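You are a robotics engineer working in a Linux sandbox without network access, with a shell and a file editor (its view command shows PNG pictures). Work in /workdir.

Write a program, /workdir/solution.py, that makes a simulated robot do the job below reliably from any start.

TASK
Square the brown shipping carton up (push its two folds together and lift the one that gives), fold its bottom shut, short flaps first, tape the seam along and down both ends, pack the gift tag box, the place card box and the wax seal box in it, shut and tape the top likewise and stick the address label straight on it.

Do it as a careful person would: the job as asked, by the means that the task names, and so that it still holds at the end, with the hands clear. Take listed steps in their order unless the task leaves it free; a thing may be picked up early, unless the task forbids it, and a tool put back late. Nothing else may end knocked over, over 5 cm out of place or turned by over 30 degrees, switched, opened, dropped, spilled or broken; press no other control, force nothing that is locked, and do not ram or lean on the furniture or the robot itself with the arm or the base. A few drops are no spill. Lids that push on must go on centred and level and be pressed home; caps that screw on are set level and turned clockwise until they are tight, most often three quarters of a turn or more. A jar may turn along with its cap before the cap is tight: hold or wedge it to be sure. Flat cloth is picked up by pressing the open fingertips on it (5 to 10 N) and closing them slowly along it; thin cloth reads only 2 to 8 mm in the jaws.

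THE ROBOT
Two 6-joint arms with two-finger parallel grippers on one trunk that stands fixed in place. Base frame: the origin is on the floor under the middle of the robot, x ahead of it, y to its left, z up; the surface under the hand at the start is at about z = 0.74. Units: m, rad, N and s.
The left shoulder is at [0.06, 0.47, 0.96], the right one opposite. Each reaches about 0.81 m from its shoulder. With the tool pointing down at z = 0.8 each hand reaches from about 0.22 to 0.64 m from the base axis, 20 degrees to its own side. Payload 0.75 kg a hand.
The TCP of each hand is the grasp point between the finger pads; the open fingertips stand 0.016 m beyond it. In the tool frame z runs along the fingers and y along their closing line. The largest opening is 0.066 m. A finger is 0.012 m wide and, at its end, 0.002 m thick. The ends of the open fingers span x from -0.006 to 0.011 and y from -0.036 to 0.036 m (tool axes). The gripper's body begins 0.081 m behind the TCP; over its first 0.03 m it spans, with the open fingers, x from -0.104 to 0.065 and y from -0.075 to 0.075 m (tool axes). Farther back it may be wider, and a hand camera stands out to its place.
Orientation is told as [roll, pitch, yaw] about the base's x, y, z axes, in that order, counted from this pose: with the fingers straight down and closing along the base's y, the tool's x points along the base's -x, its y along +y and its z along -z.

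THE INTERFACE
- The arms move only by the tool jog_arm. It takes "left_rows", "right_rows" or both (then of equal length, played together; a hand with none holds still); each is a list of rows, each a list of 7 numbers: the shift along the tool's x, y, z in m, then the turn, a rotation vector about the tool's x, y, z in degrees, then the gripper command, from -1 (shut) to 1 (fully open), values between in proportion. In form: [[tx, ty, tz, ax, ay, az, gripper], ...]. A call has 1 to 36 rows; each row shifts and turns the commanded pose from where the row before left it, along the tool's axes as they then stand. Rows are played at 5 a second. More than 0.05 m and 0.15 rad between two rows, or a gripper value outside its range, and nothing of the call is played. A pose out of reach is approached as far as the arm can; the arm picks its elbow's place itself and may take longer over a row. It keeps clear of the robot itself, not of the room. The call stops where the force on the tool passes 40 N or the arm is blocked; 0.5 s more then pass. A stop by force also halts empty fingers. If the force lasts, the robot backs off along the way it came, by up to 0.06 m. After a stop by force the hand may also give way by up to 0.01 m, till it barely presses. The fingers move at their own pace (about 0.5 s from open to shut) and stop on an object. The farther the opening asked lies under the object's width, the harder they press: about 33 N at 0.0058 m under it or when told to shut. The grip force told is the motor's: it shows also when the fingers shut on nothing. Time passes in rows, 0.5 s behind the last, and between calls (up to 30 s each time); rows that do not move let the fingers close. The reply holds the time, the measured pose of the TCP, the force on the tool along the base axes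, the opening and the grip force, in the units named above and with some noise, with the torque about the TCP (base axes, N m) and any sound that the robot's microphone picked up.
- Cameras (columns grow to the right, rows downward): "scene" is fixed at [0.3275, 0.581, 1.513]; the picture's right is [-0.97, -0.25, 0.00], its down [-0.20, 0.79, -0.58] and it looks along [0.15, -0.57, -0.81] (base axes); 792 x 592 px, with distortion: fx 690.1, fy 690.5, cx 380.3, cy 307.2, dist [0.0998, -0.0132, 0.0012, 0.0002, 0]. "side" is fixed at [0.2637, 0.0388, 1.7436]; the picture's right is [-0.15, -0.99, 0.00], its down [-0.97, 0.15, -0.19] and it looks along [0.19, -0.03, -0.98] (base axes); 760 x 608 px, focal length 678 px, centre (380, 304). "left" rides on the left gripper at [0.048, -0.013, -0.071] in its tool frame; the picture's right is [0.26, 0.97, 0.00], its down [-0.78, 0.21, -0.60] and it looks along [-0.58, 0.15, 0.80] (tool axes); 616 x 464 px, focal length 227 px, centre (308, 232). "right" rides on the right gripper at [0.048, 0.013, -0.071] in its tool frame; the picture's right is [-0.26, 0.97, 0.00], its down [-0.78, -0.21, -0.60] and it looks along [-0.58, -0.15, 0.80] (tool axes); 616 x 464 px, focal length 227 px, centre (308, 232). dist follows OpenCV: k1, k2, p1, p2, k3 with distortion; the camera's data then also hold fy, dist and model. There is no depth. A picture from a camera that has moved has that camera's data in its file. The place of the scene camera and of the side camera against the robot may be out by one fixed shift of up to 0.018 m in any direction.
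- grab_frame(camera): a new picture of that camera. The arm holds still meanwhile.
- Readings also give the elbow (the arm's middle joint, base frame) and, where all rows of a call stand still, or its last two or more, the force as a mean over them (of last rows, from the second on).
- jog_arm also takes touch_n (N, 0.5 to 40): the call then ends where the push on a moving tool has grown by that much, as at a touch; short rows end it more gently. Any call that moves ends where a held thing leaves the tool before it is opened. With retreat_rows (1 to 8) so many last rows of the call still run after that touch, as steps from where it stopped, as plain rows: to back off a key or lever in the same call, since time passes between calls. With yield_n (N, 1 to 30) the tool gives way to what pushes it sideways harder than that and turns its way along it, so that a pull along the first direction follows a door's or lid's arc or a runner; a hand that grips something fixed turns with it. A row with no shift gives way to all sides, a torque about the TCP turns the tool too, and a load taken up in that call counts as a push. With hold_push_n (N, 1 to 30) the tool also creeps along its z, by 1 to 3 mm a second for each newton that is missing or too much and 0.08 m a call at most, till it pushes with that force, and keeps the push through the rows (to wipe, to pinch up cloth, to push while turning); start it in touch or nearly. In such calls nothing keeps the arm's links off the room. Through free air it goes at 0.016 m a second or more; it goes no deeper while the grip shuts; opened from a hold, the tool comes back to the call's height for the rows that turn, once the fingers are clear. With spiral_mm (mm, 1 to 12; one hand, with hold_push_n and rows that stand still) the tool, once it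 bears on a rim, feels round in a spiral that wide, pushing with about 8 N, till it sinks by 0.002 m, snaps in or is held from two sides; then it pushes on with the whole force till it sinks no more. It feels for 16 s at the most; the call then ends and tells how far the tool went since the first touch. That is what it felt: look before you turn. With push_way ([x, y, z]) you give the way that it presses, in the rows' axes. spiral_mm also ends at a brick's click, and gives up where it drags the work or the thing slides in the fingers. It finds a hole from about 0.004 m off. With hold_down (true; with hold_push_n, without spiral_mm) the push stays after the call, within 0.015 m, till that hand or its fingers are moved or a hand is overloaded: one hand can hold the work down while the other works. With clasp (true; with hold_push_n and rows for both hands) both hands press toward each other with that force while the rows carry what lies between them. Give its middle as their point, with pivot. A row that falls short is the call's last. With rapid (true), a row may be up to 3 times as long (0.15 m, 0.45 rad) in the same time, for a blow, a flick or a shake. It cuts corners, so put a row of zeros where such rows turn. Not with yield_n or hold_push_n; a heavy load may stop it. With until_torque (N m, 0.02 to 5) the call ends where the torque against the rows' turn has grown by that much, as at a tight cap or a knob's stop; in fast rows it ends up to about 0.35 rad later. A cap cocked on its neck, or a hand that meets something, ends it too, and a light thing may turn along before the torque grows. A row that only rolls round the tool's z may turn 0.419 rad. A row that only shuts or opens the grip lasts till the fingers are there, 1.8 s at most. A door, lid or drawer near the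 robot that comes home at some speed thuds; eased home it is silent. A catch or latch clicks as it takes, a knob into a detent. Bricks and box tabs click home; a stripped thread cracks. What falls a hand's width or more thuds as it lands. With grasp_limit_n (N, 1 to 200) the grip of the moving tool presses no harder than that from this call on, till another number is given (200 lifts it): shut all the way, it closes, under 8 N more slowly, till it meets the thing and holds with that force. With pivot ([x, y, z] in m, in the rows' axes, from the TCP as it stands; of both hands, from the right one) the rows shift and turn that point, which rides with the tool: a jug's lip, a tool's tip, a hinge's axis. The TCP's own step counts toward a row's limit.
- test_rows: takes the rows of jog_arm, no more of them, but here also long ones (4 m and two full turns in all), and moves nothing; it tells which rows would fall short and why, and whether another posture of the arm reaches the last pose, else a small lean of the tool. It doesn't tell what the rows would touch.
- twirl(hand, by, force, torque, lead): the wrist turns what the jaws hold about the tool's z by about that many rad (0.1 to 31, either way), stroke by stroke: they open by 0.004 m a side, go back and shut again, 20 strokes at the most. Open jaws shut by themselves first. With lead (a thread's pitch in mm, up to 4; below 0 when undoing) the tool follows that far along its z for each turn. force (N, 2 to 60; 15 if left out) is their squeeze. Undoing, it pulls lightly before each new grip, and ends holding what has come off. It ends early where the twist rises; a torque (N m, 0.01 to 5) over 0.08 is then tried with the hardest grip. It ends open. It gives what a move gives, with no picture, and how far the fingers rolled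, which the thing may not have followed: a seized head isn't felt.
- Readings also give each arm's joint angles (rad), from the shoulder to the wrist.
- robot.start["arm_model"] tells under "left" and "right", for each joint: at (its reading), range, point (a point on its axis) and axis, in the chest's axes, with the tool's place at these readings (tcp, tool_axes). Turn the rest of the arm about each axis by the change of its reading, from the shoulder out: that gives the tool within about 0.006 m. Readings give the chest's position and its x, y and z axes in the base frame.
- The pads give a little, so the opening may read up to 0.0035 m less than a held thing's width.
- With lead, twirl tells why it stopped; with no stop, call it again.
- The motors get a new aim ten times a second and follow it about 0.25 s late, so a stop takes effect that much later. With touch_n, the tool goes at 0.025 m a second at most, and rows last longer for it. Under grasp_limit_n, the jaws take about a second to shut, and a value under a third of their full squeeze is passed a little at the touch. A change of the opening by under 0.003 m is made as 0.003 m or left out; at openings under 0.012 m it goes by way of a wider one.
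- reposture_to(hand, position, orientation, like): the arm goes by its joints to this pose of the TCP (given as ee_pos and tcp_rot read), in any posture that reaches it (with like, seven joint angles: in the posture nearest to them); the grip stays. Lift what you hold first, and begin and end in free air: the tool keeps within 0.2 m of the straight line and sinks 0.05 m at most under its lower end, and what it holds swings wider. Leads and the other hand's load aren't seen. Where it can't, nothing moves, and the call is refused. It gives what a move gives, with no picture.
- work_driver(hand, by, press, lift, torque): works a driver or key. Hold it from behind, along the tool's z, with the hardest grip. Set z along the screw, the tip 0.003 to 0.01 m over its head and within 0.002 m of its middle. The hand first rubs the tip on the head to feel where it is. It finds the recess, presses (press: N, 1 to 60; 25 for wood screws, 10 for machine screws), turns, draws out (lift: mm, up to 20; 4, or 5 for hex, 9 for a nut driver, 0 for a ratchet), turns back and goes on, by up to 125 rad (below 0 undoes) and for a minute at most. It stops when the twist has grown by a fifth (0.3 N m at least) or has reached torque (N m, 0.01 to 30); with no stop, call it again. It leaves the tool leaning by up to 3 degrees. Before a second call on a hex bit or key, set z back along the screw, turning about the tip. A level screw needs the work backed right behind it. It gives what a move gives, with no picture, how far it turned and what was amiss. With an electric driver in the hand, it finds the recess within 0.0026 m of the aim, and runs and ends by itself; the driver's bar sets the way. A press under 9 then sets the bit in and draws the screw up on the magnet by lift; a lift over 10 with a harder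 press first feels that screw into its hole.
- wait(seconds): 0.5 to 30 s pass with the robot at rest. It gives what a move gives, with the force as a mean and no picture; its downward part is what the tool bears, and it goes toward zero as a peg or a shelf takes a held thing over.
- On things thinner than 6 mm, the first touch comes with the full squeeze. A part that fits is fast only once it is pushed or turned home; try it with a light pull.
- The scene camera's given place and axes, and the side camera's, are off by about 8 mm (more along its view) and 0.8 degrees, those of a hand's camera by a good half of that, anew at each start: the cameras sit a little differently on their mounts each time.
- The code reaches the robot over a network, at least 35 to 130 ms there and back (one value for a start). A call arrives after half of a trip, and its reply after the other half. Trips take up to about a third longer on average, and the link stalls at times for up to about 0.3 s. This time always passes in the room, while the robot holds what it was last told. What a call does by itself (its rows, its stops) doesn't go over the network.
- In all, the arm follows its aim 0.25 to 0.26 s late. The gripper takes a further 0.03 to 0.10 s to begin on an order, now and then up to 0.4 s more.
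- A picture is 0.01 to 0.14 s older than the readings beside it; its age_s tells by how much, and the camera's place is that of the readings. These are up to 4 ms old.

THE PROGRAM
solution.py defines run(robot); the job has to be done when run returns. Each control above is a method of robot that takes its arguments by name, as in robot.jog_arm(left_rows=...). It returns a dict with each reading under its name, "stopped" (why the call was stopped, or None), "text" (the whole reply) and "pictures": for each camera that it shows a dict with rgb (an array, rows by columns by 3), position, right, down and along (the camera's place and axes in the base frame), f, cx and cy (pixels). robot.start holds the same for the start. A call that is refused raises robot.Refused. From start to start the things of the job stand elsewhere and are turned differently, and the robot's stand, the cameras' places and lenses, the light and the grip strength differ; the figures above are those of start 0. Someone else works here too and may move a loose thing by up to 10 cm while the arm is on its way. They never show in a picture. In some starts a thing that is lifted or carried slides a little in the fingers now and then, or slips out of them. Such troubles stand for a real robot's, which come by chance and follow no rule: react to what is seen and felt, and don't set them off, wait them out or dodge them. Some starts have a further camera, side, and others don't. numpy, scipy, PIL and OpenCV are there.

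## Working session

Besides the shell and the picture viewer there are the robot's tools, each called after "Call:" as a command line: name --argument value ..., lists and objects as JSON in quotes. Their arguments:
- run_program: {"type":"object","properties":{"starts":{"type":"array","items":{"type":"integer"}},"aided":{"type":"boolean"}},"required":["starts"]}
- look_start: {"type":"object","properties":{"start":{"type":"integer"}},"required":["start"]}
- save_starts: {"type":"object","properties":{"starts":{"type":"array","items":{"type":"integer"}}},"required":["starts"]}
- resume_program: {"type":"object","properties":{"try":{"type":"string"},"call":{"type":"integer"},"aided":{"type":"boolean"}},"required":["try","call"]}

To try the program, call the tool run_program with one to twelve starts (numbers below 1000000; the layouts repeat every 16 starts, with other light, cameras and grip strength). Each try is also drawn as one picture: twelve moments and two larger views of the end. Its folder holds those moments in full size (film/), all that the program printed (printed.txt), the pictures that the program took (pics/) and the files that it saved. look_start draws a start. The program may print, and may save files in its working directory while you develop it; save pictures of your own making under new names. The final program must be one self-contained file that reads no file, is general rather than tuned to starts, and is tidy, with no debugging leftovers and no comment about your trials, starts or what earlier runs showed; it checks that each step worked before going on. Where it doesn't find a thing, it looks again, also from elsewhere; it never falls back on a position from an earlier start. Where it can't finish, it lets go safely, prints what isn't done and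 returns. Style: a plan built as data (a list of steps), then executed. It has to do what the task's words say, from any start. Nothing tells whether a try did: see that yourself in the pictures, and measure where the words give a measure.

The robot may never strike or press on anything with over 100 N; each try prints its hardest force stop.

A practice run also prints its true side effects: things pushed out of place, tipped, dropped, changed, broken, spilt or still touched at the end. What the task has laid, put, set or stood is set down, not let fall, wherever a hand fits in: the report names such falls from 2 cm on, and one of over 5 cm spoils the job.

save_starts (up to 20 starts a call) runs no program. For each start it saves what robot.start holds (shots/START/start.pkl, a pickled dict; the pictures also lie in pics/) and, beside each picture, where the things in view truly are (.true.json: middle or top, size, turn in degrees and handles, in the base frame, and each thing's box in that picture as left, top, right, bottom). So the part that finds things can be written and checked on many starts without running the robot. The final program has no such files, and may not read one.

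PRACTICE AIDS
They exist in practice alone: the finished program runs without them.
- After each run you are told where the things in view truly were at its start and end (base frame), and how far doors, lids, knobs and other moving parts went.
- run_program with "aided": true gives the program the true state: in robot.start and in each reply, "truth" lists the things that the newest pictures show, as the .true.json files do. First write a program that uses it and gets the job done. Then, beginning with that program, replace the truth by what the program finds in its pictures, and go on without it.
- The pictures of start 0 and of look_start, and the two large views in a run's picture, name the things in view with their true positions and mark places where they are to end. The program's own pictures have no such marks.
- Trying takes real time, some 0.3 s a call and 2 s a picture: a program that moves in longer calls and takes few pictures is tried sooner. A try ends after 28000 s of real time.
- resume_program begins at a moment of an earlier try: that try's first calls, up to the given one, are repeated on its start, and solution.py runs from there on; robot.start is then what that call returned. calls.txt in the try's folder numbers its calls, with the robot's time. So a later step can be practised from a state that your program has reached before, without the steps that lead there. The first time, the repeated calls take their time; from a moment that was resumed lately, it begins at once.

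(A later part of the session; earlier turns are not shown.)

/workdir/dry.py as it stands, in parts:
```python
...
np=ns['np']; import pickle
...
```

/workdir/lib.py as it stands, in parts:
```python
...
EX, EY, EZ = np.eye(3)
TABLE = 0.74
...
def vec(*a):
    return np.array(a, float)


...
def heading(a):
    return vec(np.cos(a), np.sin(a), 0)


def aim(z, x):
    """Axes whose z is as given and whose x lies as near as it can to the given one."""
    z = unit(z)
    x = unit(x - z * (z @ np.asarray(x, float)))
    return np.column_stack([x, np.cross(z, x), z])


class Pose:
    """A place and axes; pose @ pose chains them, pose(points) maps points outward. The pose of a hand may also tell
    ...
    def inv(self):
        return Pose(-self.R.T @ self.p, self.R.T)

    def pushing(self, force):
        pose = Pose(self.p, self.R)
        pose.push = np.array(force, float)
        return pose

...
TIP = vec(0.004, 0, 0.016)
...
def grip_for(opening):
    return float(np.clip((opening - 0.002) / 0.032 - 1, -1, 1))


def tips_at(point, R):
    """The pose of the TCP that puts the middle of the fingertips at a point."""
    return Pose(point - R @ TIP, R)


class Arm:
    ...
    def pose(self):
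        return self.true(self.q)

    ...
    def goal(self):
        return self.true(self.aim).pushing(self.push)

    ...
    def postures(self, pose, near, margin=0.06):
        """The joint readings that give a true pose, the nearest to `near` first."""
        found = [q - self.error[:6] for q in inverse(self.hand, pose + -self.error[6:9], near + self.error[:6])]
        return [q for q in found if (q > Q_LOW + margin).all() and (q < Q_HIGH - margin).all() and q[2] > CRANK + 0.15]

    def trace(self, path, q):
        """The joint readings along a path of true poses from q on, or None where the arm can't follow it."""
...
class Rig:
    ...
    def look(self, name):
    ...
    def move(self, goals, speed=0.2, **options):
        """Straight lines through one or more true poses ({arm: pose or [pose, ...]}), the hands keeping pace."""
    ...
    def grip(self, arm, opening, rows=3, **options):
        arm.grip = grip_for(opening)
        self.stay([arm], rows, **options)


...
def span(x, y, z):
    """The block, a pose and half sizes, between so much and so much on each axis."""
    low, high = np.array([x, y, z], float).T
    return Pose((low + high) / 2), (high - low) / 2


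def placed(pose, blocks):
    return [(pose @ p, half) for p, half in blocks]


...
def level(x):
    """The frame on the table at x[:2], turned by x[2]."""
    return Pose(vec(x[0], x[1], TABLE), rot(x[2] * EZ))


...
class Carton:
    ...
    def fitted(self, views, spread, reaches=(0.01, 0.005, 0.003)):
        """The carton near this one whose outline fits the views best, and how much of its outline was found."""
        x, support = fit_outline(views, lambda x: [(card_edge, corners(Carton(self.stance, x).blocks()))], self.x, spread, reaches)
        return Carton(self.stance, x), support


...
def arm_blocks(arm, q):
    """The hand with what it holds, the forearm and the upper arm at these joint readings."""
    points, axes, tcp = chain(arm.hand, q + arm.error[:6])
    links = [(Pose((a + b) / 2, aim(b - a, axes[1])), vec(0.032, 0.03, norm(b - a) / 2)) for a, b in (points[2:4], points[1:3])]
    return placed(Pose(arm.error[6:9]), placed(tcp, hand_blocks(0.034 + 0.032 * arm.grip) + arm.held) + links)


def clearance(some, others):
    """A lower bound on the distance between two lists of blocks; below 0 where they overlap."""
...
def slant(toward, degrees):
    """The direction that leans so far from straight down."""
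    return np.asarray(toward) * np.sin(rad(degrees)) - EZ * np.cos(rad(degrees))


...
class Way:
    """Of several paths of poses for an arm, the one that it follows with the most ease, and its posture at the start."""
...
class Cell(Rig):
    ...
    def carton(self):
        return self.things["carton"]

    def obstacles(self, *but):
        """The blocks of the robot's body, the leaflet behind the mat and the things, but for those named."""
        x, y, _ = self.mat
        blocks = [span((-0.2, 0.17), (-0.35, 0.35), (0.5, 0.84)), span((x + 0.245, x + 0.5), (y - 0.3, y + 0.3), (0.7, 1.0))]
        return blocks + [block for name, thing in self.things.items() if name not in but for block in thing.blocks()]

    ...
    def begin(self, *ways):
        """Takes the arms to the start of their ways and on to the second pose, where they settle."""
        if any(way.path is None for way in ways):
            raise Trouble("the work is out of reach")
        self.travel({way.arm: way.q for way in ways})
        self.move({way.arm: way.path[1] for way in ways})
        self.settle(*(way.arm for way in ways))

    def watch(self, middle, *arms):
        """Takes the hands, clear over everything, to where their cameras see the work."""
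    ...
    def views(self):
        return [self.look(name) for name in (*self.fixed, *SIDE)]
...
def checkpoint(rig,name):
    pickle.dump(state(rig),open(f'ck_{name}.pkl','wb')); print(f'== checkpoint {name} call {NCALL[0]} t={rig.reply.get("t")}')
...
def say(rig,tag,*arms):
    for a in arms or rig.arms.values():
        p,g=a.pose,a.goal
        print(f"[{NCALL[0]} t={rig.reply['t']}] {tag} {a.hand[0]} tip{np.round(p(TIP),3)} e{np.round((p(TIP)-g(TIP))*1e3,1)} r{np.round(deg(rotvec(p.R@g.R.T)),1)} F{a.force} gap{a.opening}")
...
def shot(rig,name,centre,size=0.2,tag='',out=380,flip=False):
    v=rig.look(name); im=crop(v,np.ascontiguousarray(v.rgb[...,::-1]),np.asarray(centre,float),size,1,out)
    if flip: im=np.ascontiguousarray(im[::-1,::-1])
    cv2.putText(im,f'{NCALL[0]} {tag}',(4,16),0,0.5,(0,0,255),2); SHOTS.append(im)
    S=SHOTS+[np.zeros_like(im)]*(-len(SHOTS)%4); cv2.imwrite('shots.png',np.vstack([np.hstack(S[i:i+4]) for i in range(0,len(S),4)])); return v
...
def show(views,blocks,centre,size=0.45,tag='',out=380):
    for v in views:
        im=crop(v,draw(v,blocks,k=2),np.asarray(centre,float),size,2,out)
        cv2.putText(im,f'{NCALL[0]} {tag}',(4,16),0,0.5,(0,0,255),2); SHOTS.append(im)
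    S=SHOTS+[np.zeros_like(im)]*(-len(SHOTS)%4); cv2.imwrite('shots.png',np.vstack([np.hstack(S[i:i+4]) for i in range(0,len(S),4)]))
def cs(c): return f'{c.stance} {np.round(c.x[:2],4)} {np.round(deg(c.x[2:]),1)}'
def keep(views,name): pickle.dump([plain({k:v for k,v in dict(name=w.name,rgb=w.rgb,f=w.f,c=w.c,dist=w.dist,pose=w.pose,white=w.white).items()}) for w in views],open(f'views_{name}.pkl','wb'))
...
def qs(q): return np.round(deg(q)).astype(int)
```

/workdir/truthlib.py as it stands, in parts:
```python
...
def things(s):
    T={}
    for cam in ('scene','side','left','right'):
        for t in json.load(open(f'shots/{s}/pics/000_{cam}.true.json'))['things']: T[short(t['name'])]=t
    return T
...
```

View /workdir/v/s.png

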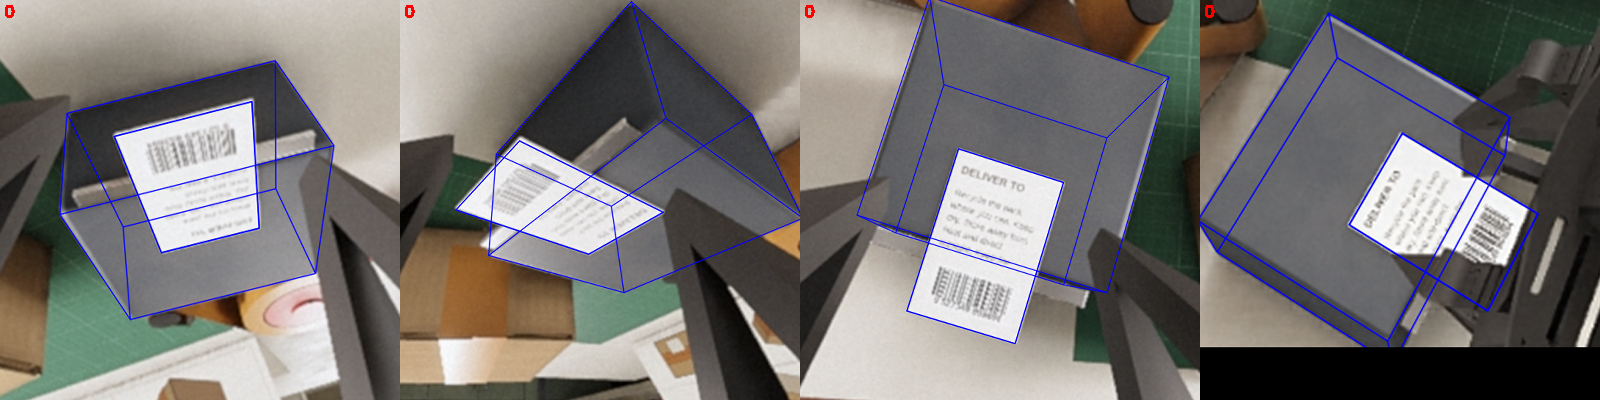

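```bash
cd /workdir && cat > e.py <<'E'
RESUME='/workdir/runs/063_start15/ck_taped.pkl'
def main(cell):
    L,R=cell.left,cell.right
    F=level((0.4312,0.2565,-1.7918)); d=F.R[:,1]; obst=cell.obstacles()+placed(F,[span((-0.06,0.06),(-0.049,0.058),(0,0.074))])+[span((0.1,1),(-1,1),(0.5,TABLE))]
    P=F((0,-0.083+0.011,0.0765)); paths=[]
    for roll in (1,-1):
        g=tips_at(P,aim(slant(d,55),roll*F.R[:,0])); paths.append([g+(-0.04*d+0.06*EZ),g+(-0.03*d),g,g+(0.03*EZ-0.01*d),g+0.09*EZ])
    L.grip=grip_for(0.03); way=Way(L,paths,obst); print(way.ease,way.choice,qs(way.q))
    eye=P+vec(0.0,-0.2,0.1); poses=[Pose(eye,aim(P-eye,heading(a)))@R.eye().inv() for a in np.arange(0,6.28,0.2)]
    found=[q for p in poses for q in R.postures(p,R.aim,0.15)]; print(len(found))
    cell.watch(cell.carton.top+0.1*EY,R)
    cell.begin(way); say(cell,'pre',L); shot(cell,'left',P,0.15,'pre')
    cell.move({L:way.path[2]},0.04); say(cell,'at',L); shot(cell,'left',P,0.15,'at')
    cell.grip(L,0,5); say(cell,'shut',L); shot(cell,'left',P,0.15,'shut'); shot(cell,'scene',P,0.15,'shut'); print(TRUTH['address_label'])
    cell.move({L:way.path[3]},0.03); say(cell,'lift',L); shot(cell,'left',L.pose(TIP),0.15,'lift'); shot(cell,'scene',P,0.2,'lift'); print(TRUTH['address_label'])
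    cell.move({L:way.path[4]},0.06); say(cell,'up',L); V=cell.views(); keep(V,'label'); show(V,[],L.pose(TIP)+0.02*d,0.16,'up'); print(TRUTH['address_label']); print(L.pose.p,L.pose.R)
    checkpoint(cell,'label')
E
./mk e.py && python3 dry.py -v | head -3; python3 dry.py
```

```text
0.2845379307558349 0 [ 58  -6 158  69 -39  58]
15
[422 t=8.2] pre l tip[0.332 0.279 0.816] e[-0.  0. -0.] r[ 0.  0. -0.] F[0. 0. 0.] gap0.02
dry ok, t= 14.800000000000002
```

Call:
resume_program --try "063_start15" --call 422 --aided true

```text
start 15: the program ran to its end; ended at 654 s after 18 calls; force stops 0; side effects: order label is still touched; picture: runs/065_start15/film.png
truly, at the start (base frame, m): brown shipping carton middle [0.482, 0.034, 0.742], turned -87.0 degrees; gift tag box middle [0.605, -0.354, 0.764], turned -165.0 degrees; brown shipping carton inside top [0.443, 0.032, 0.818], turned -87.0 degrees; place card box middle [0.462, -0.381, 0.763], turned -165.0 degrees; wax seal box middle [0.513, -0.29, 0.766], turned -165.0 degrees; address label middle [0.383, 0.266, 0.815], turned -103.0 degrees; brown shipping carton left bottom flap middle [0.401, 0.06, 0.748], turned to 0.0 degrees (shut 90.0, open 0.0); brown shipping carton front bottom flap middle [0.399, 0.029, 0.742], turned to 0.0 degrees (shut 90.0, open 0.0); brown shipping carton left wall middle [0.481, 0.064, 0.748], turned to 2.0 degrees (shut 90.0, open 0.0); label feeder middle [0.427, 0.256, 0.777], turned -103.0 degrees; brown shipping carton back bottom flap middle [0.406, -0.12, 0.751], turned to 0.0 degrees (shut 90.0, open 0.0); brown shipping carton left top flap middle [0.561, 0.068, 0.748], turned to 0.0 degrees (shut 90.0, open 0.0); brown shipping carton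 front top flap middle [0.566, 0.038, 0.742], turned to 0.0 degrees (shut 90.0, open 0.0); brown shipping carton back wall middle [0.49, -0.116, 0.751], turned to 178.0 degrees (shut 90.0, open 0.0); brown shipping carton back top flap middle [0.574, -0.112, 0.751], turned to 0.0 degrees (shut 90.0, open 0.0); red tape gun middle [0.58, 0.33, 0.769], turned -90.0 degrees
truly, at the end (base frame, m): brown shipping carton middle [0.479, 0.029, 0.787], turned -78.0 degrees; address label middle [0.378, 0.268, 0.894], turned -102.0 degrees; label feeder middle [0.427, 0.256, 0.777], turned -102.0 degrees; brown shipping carton left wall middle [0.382, 0.115, 0.787], turned to 87.5 degrees (shut 90.0, open 0.0); brown shipping carton left top flap middle [0.392, 0.078, 0.829], turned to 90.0 degrees (shut 90.0, open 0.0); brown shipping carton back top flap middle [0.367, -0.001, 0.833], turned to 90.3 degrees (shut 90.0, open 0.0); red tape gun middle [0.581, 0.326, 0.769], turned -93.0 degrees; brown shipping carton right top flap middle [0.416, -0.058, 0.829], turned to 90.0 degrees (shut 90.0, open 0.0); brown shipping carton front top flap middle [0.441, 0.021, 0.833], turned to 90.3 degrees (shut 90.0, open 0.0); brown shipping carton back wall middle [0.329, -0.008, 0.787], turned to 92.5 degrees (shut 90.0, open 0.0); brown shipping carton right wall middle [0.425, -0.095, 0.787], turned to 87.5 degrees (shut 90.0, open 0.0)
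truly, parts that move: brown shipping carton left bottom flap turns from 90 (shut) to 0 (open) degrees: 0 at the start, 0 to 0 on the way, 0 at the end; brown shipping carton front bottom flap turns from 90 (shut) to 0 (open) degrees: 0 at the start, 0 to 0 on the way, 0 at the end; brown shipping carton left wall turns from 90 (shut) to 0 (open) degrees: 2 at the start, 2 to 87.5 on the way, 87.5 at the end; brown shipping carton back bottom flap turns from 90 (shut) to 0 (open) degrees: 0 at the start, 0 to 0 on the way, 0 at the end; brown shipping carton left top flap turns from 90 (shut) to 0 (open) degrees: 0 at the start, 0 to 90 on the way, 90 at the end; brown shipping carton front top flap turns from 90 (shut) to 0 (open) degrees: 0 at the start, 0 to 90.3 on the way, 90.3 at the end; brown shipping carton back wall turns from 90 (shut) to 0 (open) degrees: 178 at the start, 92.5 to 178 on the way, 92.5 at the end; brown shipping carton back top flap turns from 90 (shut) to 0 (open) degrees: 0 at the start, 0 to 90.3 on the way, 90.3 at the end
```

```bash
cd /workdir && W=260 ./last
```

```text
## runs/065_start15
0.2845379307558349 0 [ 58  -6 158  69 -39  58]
15
[426 t=645.0] pre l tip[0.332 0.277 0.818] e[ 0.8 -1.5  1.8] r[-0.1 -0.5 -0.5] F[-1.9  0.9 -5.8] gap0.0288
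[428 t=646.6] at l tip[0.362 0.272 0.816] e[ 1.   0.1 -0.1] r[-0.  -0.2 -0.4] F[-3.7  3.7  3.9] gap0.0288
[430 t=648.6] shut l tip[0.365 0.271 0.822] e[ 3.6 -1.2  5.9] r[-0.6 -1.4 -0.2] F[-10.9   8.2  15.5] gap0.0
{'name': 'address label', 'centre': [0.386, 0.265, 0.822], 'size': [0.05, 0.076, 0.0], 'yaw': -102.0, 'tilt': 0, 'foot_top_z': [0.815, 0.829], 'call': 432}
[433 t=650.8] lift l tip[0.353 0.275 0.849] e[1.8 0.3 2.7] r[-0.1 -0.4  0.1] F[ 4.  -4.2 -7.7] gap0.0
{'name': 'address label', 'centre': [0.371, 0.27, 0.836], 'size': [0.05, 0.076, 0.0], 'yaw': -102.0, 'tilt': 32, 'foot_top_z': [0.815, 0.856], 'call': 435}
[436 t=653.2] up l tip[0.362 0.272 0.91 ] e[ 1.5 -0.4  3.6] r[-0.2 -0.8  0. ] F[-1.6 -1.1 -6.7] gap0.0
{'name': 'address label', 'centre': [0.378, 0.268, 0.894], 'size': [0.05, 0.076, 0.0], 'yaw': -102.0, 'tilt': 38, 'foot_top_z': [0.871, 0.917], 'call': 440}
[0.3504 0.2787 0.9191] [[-0.2191 -0.548   0.8073]
 [-0.9757  0.123  -0.1812]
 [-0.     -0.8274 -0.5616]]
== checkpoint label call 440 t=653.2
```

View /workdir/v/s.png

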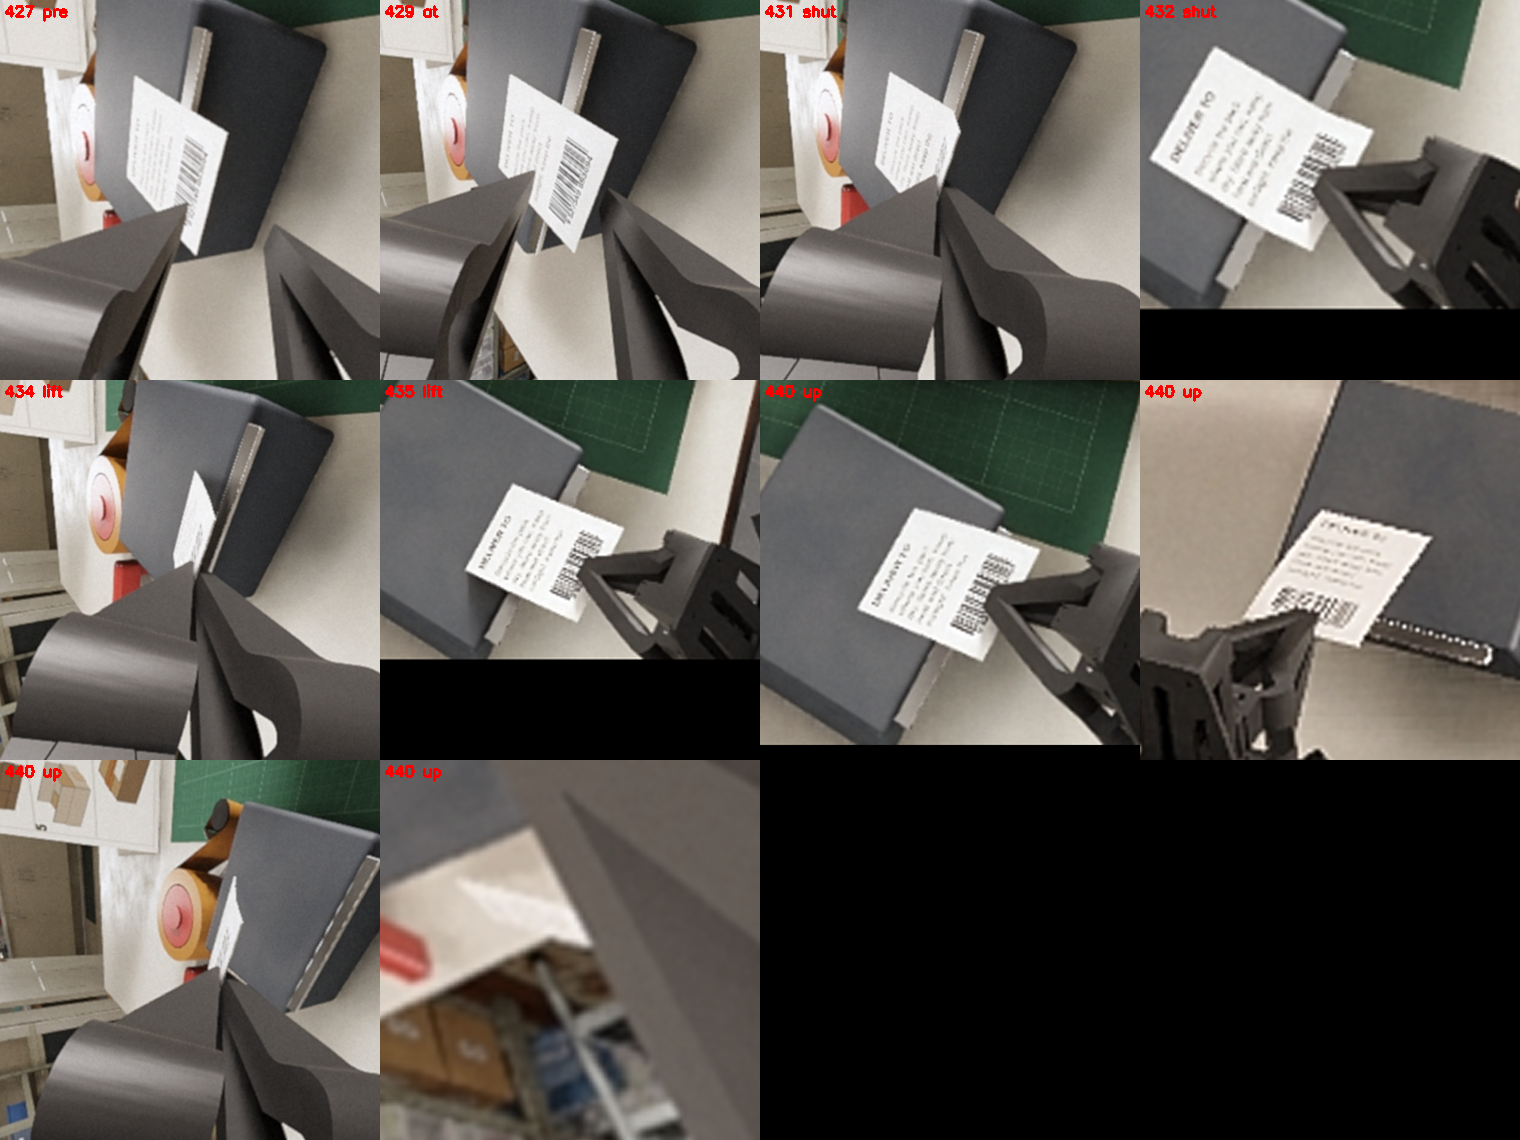

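```bash
cd /workdir
cat > e.py <<'E'
RESUME='/workdir/runs/065_start15/ck_label.pkl'
def lab(tag): t=TRUTH['address_label']; print('   ',tag,t['centre'],t['yaw'],t['tilt'],t['foot_top_z'],t['call'],NCALL[0])
def main(cell):
    L,R=cell.left,cell.right; c=cell.carton
    if not os.environ.get('DRY'):
        c,s=c.fitted([cell.look(n) for n in ('scene','side','right')],np.r_[0.01,0.01,0.1,0.02,[0]*4]); print(cs(c),s); cell.things['carton']=c
    T=c.top-0.04*c.w; u=c.u; A=aim(slant(u,55),c.w*np.sign(L.pose.R[:,0]@np.cross(EZ,L.pose.R[:,2])))
    at=lambda s,z: tips_at(T+s*u+z*EZ,A)
    way=Way(L,[[at(-0.013,0.09),at(-0.013,0.055),at(-0.013,0.04),at(-0.0244,0.009),at(-0.055,0.02),at(-0.07,0.06)]]); print(way.ease,qs(way.q),T)
    cell.begin(way); say(cell,'pre',L); shot(cell,'right',T,0.2,'pre'); lab('pre')
    cell.move({L:way.path[2]},0.03); shot(cell,'right',T,0.2,'touch'); lab('touch')
    cell.move({L:way.path[3]},0.03); say(cell,'laid',L); shot(cell,'right',T,0.2,'laid'); shot(cell,'left',T,0.15,'laid'); lab('laid')
    cell.grip(L,0.012,5); say(cell,'open',L); shot(cell,'left',T,0.15,'open'); lab('open')
    cell.move({L:way.path[4]},0.03); say(cell,'back',L); shot(cell,'left',T,0.15,'back'); lab('back')
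    cell.move({L:way.path[5]},0.06); shot(cell,'left',T,0.15,'off'); shot(cell,'scene',T,0.2,'off'); lab('off')
    checkpoint(cell,'laid')
E
./mk e.py && python3 dry.py -v | head -3; python3 dry.py
```

```text
0.2897810171611625 [ 47  18 108  85  24 -11] [ 0.3749 -0.0035  0.8345]
[440 t=4.8] pre l tip[0.372 0.009 0.89 ] e[ 0. -0.  0.] r[-0. -0.  0.] F[0. 0. 0.] gap0.02
    pre [0.378, 0.268, 0.894] -102.0 38 [0.871, 0.917] 440 440
dry ok, t= 12.600000000000001
```

Call:
resume_program --try "065_start15" --call 440 --aided true

```text
start 15: the program ran to its end; ended at 670 s after 19 calls; force stops 0; side effects: order label is still touched; picture: runs/066_start15/film.png
truly, at the start (base frame, m): brown shipping carton middle [0.482, 0.034, 0.742], turned -87.0 degrees; gift tag box middle [0.605, -0.354, 0.764], turned -165.0 degrees; brown shipping carton inside top [0.443, 0.032, 0.818], turned -87.0 degrees; place card box middle [0.462, -0.381, 0.763], turned -165.0 degrees; wax seal box middle [0.513, -0.29, 0.766], turned -165.0 degrees; address label middle [0.383, 0.266, 0.815], turned -103.0 degrees; brown shipping carton left bottom flap middle [0.401, 0.06, 0.748], turned to 0.0 degrees (shut 90.0, open 0.0); brown shipping carton front bottom flap middle [0.399, 0.029, 0.742], turned to 0.0 degrees (shut 90.0, open 0.0); brown shipping carton left wall middle [0.481, 0.064, 0.748], turned to 2.0 degrees (shut 90.0, open 0.0); label feeder middle [0.427, 0.256, 0.777], turned -103.0 degrees; brown shipping carton back bottom flap middle [0.406, -0.12, 0.751], turned to 0.0 degrees (shut 90.0, open 0.0); brown shipping carton left top flap middle [0.561, 0.068, 0.748], turned to 0.0 degrees (shut 90.0, open 0.0); brown shipping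 carton front top flap middle [0.566, 0.038, 0.742], turned to 0.0 degrees (shut 90.0, open 0.0); brown shipping carton back wall middle [0.49, -0.116, 0.751], turned to 178.0 degrees (shut 90.0, open 0.0); brown shipping carton back top flap middle [0.574, -0.112, 0.751], turned to 0.0 degrees (shut 90.0, open 0.0); red tape gun middle [0.58, 0.33, 0.769], turned -90.0 degrees
truly, at the end (base frame, m): brown shipping carton middle [0.465, 0.058, 0.787], turned -99.0 degrees; address label middle [0.347, 0.059, 0.868], turned 172.0 degrees; brown shipping carton back top flap middle [0.35, 0.069, 0.833], turned to 90.2 degrees (shut 90.0, open 0.0); brown shipping carton left top flap middle [0.401, 0.134, 0.829], turned to 89.9 degrees (shut 90.0, open 0.0); brown shipping carton front top flap middle [0.428, 0.064, 0.833], turned to 90.2 degrees (shut 90.0, open 0.0); brown shipping carton right top flap middle [0.377, -0.001, 0.829], turned to 89.9 degrees (shut 90.0, open 0.0); brown shipping carton back wall middle [0.313, 0.075, 0.787], turned to 92.5 degrees (shut 90.0, open 0.0); brown shipping carton left wall middle [0.405, 0.172, 0.787], turned to 87.5 degrees (shut 90.0, open 0.0); brown shipping carton right wall middle [0.373, -0.039, 0.787], turned to 87.5 degrees (shut 90.0, open 0.0); label feeder middle [0.427, 0.256, 0.777], turned -102.0 degrees; red tape gun middle [0.581, 0.326, 0.769], turned -93.0 degrees
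truly, parts that move: brown shipping carton left bottom flap turns from 90 (shut) to 0 (open) degrees: 0 at the start, 0 to 0 on the way, 0 at the end; brown shipping carton front bottom flap turns from 90 (shut) to 0 (open) degrees: 0 at the start, 0 to 0 on the way, 0 at the end; brown shipping carton left wall turns from 90 (shut) to 0 (open) degrees: 2 at the start, 2 to 87.5 on the way, 87.5 at the end; brown shipping carton back bottom flap turns from 90 (shut) to 0 (open) degrees: 0 at the start, 0 to 0 on the way, 0 at the end; brown shipping carton left top flap turns from 90 (shut) to 0 (open) degrees: 0 at the start, 0 to 90 on the way, 89.9 at the end; brown shipping carton front top flap turns from 90 (shut) to 0 (open) degrees: 0 at the start, 0 to 90.3 on the way, 90.2 at the end; brown shipping carton back wall turns from 90 (shut) to 0 (open) degrees: 178 at the start, 92.5 to 178 on the way, 92.5 at the end; brown shipping carton back top flap turns from 90 (shut) to 0 (open) degrees: 0 at the start, 0 to 90.3 on the way, 90.2 at the end
```

```bash
cd /workdir && W=260 ./last
```

```text
## runs/066_start15
upright [0.409  0.0098] [-78.4  92.4  90.   90.   90.   90. ] 0.6929012345679012
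0.28959335828502036 [ 45  18 109  84  27 -12] [0.3699 0.0018 0.8345]
[446 t=659.6] pre l tip[0.368 0.016 0.887] e[ 0.5  1.8 -2.1] r[0.2 0.5 0.4] F[-3.   2.2  2.5] gap0.0
    pre [0.367, -0.003, 0.87] -168.0 40 [0.846, 0.894] 447 447
    touch [0.368, -0.006, 0.858] -168.0 38 [0.835, 0.881] 449 449
[450 t=663.3] laid l tip[0.364 0.025 0.844] e[-0.5 -0.7  0.7] r[-0.2 -0.2 -0.2] F[ 0.9 -2.8  4.1] gap0.0
    laid [0.365, 0.0, 0.843] -168.0 2 [0.835, 0.851] 452 452
[453 t=666.1] open l tip[0.364 0.025 0.844] e[-0.5 -0.5  0.5] r[-0.2 -0.1 -0.1] F[ 1.2  0.3 -1.1] gap0.0099
    open [0.364, 0.001, 0.84] -168.0 3 [0.835, 0.846] 454 454
[455 t=668.1] back l tip[0.358 0.055 0.855] e[-0.7 -0.9  0.2] r[-0.1 -0.2 -0.2] F[ 5.9 -8.  -6.5] gap0.0099
    back [0.352, 0.03, 0.846] -178.0 22 [0.835, 0.857] 456 456
    off [0.347, 0.059, 0.868] 172.0 60 [0.835, 0.901] 459 459
== checkpoint laid call 459 t=669.7
```

View /workdir/v/s.png

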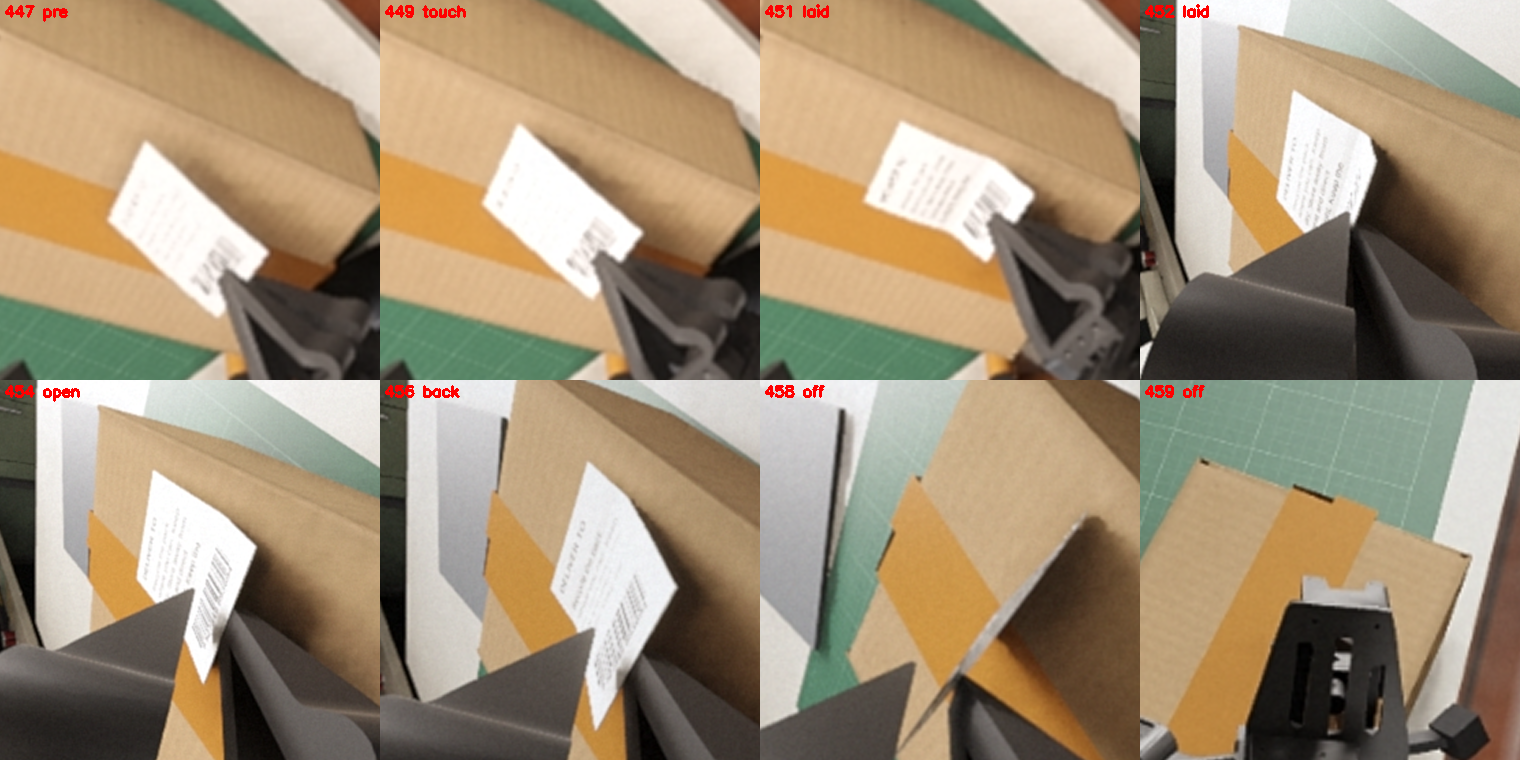

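```bash
cd /workdir
cat > e.py <<'E'
RESUME=(66,452)
def lab(tag): t=TRUTH['address_label']; print('   ',tag,t['centre'],t['yaw'],t['tilt'],t['foot_top_z'],t['call'],NCALL[0],TRUTH['C']['centre'],TRUTH['C']['yaw'])
def main(cell):
    L,R=cell.left,cell.right; c=cell.carton
    T=c.top-0.04*c.w; u=c.u; A=L.goal.R
    at=lambda s,z: tips_at(T+s*u+z*EZ,A)
    B=aim(slant(-u,12),-u); on=lambda s,z,f=0: tips_at(T+s*u+z*EZ,B).pushing(-f*EZ)
    R.grip=grip_for(0.02)
    way=Way(R,[[on(0.035,0.06),on(0.028,0.012),on(0.028,0.001),on(0.028,0.001,6),on(0.028,0.001),on(0.02,0.008),on(0.003,0.008),on(0.003,0.001),on(0.003,0.001,9)]])
    print(way.ease,qs(way.q),[round(clearance(arm_blocks(R,q),arm_blocks(L,L.aim)),3) for q in R.trace(way.path,way.q)])
    cell.begin(way); cell.move({R:way.path[2:4]},0.03); say(cell,'far',R); lab('far')
    cell.move({R:way.path[4:]},0.04); say(cell,'mid',R);shot(cell,'left',T,0.15,'mid'); lab('mid')
    cell.grip(L,0.012,5); say(cell,'open',L)
    for s,z in ((-0.03,0.009),(-0.036,0.009),(-0.045,0.009),(-0.06,0.012),(-0.08,0.04)):
        cell.move({L:at(s,z)},0.03); say(cell,'back',L); shot(cell,'left',T,0.15,'back'); lab('back')
    cell.move({R:[on(0.003,0.001),on(0.0,0.025),on(-0.026,0.025),on(-0.026,0.001),on(-0.026,0.001,6),on(-0.026,0.001),on(-0.02,0.05)]},0.04)
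    cell.watch(c.top); V=cell.views(); keep(V,'label'); show(V,[],T,0.15,'end'); lab('end')
    checkpoint(cell,'done')
E
./mk e.py && python3 dry.py -v | head -3; python3 dry.py
```

```text
0.2889844913766268 [ 52  34  70   6  70 125] [np.float64(0.056), np.float64(0.037), np.float64(0.034), np.float64(0.034), np.float64(0.034), np.float64(0.03), np.float64(0.015), np.float64(0.015), np.float64(0.015)]
[452 t=7.8] far r tip[ 0.375 -0.026  0.836] e[-0.  0.  0.] r[ 0. -0.  0.] F[0. 0. 0.] gap0.02
    far [0.365, 0.0, 0.843] -168.0 2 [0.835, 0.851] 452 452 [0.478, 0.029, 0.787] -79.0
dry ok, t= 27.6
```

Call:
resume_program --try "066_start15" --call 452 --aided true

```text
start 15: the program ran to its end; ended at 694 s after 23 calls; force stops 0; side effects: none; picture: runs/067_start15/film.png
truly, at the start (base frame, m): brown shipping carton middle [0.482, 0.034, 0.742], turned -87.0 degrees; gift tag box middle [0.605, -0.354, 0.764], turned -165.0 degrees; brown shipping carton inside top [0.443, 0.032, 0.818], turned -87.0 degrees; place card box middle [0.462, -0.381, 0.763], turned -165.0 degrees; wax seal box middle [0.513, -0.29, 0.766], turned -165.0 degrees; address label middle [0.383, 0.266, 0.815], turned -103.0 degrees; brown shipping carton left bottom flap middle [0.401, 0.06, 0.748], turned to 0.0 degrees (shut 90.0, open 0.0); brown shipping carton front bottom flap middle [0.399, 0.029, 0.742], turned to 0.0 degrees (shut 90.0, open 0.0); brown shipping carton left wall middle [0.481, 0.064, 0.748], turned to 2.0 degrees (shut 90.0, open 0.0); label feeder middle [0.427, 0.256, 0.777], turned -103.0 degrees; brown shipping carton back bottom flap middle [0.406, -0.12, 0.751], turned to 0.0 degrees (shut 90.0, open 0.0); brown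 shipping carton left top flap middle [0.561, 0.068, 0.748], turned to 0.0 degrees (shut 90.0, open 0.0); brown shipping carton front top flap middle [0.566, 0.038, 0.742], turned to 0.0 degrees (shut 90.0, open 0.0); brown shipping carton back wall middle [0.49, -0.116, 0.751], turned to 178.0 degrees (shut 90.0, open 0.0); brown shipping carton back top flap middle [0.574, -0.112, 0.751], turned to 0.0 degrees (shut 90.0, open 0.0); red tape gun middle [0.58, 0.33, 0.769], turned -90.0 degrees
truly, at the end (base frame, m): brown shipping carton middle [0.478, 0.031, 0.787], turned -78.0 degrees; address label middle [0.364, 0.003, 0.835], turned -168.0 degrees; brown shipping carton left top flap middle [0.391, 0.08, 0.829], turned to 89.9 degrees (shut 90.0, open 0.0); brown shipping carton right top flap middle [0.415, -0.055, 0.829], turned to 89.9 degrees (shut 90.0, open 0.0); brown shipping carton back top flap middle [0.366, 0.002, 0.833], turned to 90.2 degrees (shut 90.0, open 0.0); brown shipping carton left wall middle [0.382, 0.117, 0.787], turned to 87.5 degrees (shut 90.0, open 0.0); brown shipping carton right wall middle [0.425, -0.092, 0.787], turned to 87.5 degrees (shut 90.0, open 0.0); brown shipping carton back wall middle [0.329, -0.006, 0.787], turned to 92.5 degrees (shut 90.0, open 0.0); label feeder middle [0.427, 0.256, 0.777], turned -102.0 degrees; brown shipping carton front top flap middle [0.44, 0.024, 0.833], turned to 90.2 degrees (shut 90.0, open 0.0); order board middle [0.525, -0.344, 0.744], turned -165.0 degrees
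truly, parts that move: brown shipping carton left bottom flap turns from 90 (shut) to 0 (open) degrees: 0 at the start, 0 to 89.7 on the way, 89.7 at the end; brown shipping carton front bottom flap turns from 90 (shut) to 0 (open) degrees: 0 at the start, 0 to 0 on the way, 0 at the end; brown shipping carton left wall turns from 90 (shut) to 0 (open) degrees: 2 at the start, 2 to 87.5 on the way, 87.5 at the end; brown shipping carton back bottom flap turns from 90 (shut) to 0 (open) degrees: 0 at the start, 0 to 0 on the way, 0 at the end; brown shipping carton left top flap turns from 90 (shut) to 0 (open) degrees: 0 at the start, 0 to 90 on the way, 89.9 at the end; brown shipping carton front top flap turns from 90 (shut) to 0 (open) degrees: 0 at the start, 0 to 90.3 on the way, 90.2 at the end; brown shipping carton back wall turns from 90 (shut) to 0 (open) degrees: 178 at the start, 92.5 to 178 on the way, 92.5 at the end; brown shipping carton back top flap turns from 90 (shut) to 0 (open) degrees: 0 at the start, 0 to 90.3 on the way, 90.2 at the end
```

```bash
cd /workdir && W=200 ./last | tail -19
```

```text
## runs/067_start15
0.2889844913766268 [ 52  34  70   6  70 125] [np.float64(0.056), np.float64(0.037), np.float64(0.034), np.float64(0.034), np.float64(0.034), np.float64(0.03), np.float64(0.015), np.float64(0.015), np.
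[456 t=672.0] far r tip[ 0.377 -0.026  0.838] e[ 1.  -0.5  2.8] r[ 0.2 -0.1  0.3] F[-2.1 -4.9 15.3] gap0.0186
    far [0.365, 0.0, 0.842] -168.0 0 [0.835, 0.85] 456 456 [0.478, 0.031, 0.787] -78.0
[457 t=674.7] mid r tip[ 0.371 -0.002  0.838] e[ 0.7 -0.6  2.9] r[ 0.2 -0.1  0.2] F[-0.6 -2.1 18.1] gap0.0186
    mid [0.365, 0.0, 0.842] -168.0 0 [0.835, 0.85] 458 458 [0.478, 0.031, 0.787] -78.0
[459 t=676.7] open l tip[0.364 0.026 0.842] e[-0.6  0.5 -1.3] r[-0.3  0.1  0. ] F[-0.6  0.5  2.8] gap0.0099
[460 t=677.5] back l tip[0.364 0.031 0.844] e[ 0.5 -0.5  0.6] r[-0.3  0.1  0.2] F[ 6.4 -7.5 -5.7] gap0.0099
    back [0.364, 0.002, 0.839] -168.0 0 [0.835, 0.844] 461 461 [0.478, 0.031, 0.787] -78.0
[462 t=678.5] back l tip[0.363 0.037 0.845] e[0.8 0.  1.7] r[-0.4  0.1  0.2] F[ 6.7 -6.7 -5.5] gap0.0099
    back [0.364, 0.003, 0.838] -168.0 0 [0.835, 0.841] 463 463 [0.478, 0.031, 0.787] -78.0
[464 t=679.7] back l tip[0.361 0.046 0.845] e[0.4 0.2 1.2] r[-0.3  0.1  0. ] F[ 6.  -6.5 -5.8] gap0.0099
    back [0.364, 0.003, 0.836] -168.0 0 [0.835, 0.838] 465 465 [0.478, 0.031, 0.787] -78.0
[466 t=681.1] back l tip[0.358 0.061 0.847] e[0.3 0.2 0.3] r[-0.1  0.1  0. ] F[ 7.  -6.3 -5.7] gap0.0099
    back [0.364, 0.003, 0.836] -168.0 0 [0.835, 0.838] 467 467 [0.478, 0.031, 0.787] -78.0
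[468 t=683.1] back l tip[0.354 0.08  0.874] e[ 0.5 -0.3 -0.1] r[-0.3 -0.3  0.1] F[ 6.8 -7.1 -5. ] gap0.0099
    back [0.364, 0.003, 0.836] -168.0 0 [0.835, 0.838] 469 469 [0.478, 0.031, 0.787] -78.0
    end [0.364, 0.003, 0.835] -168.0 0 [0.835, 0.835] 475 475 [0.478, 0.031, 0.787] -78.0
== checkpoint done call 475 t=693.5
```

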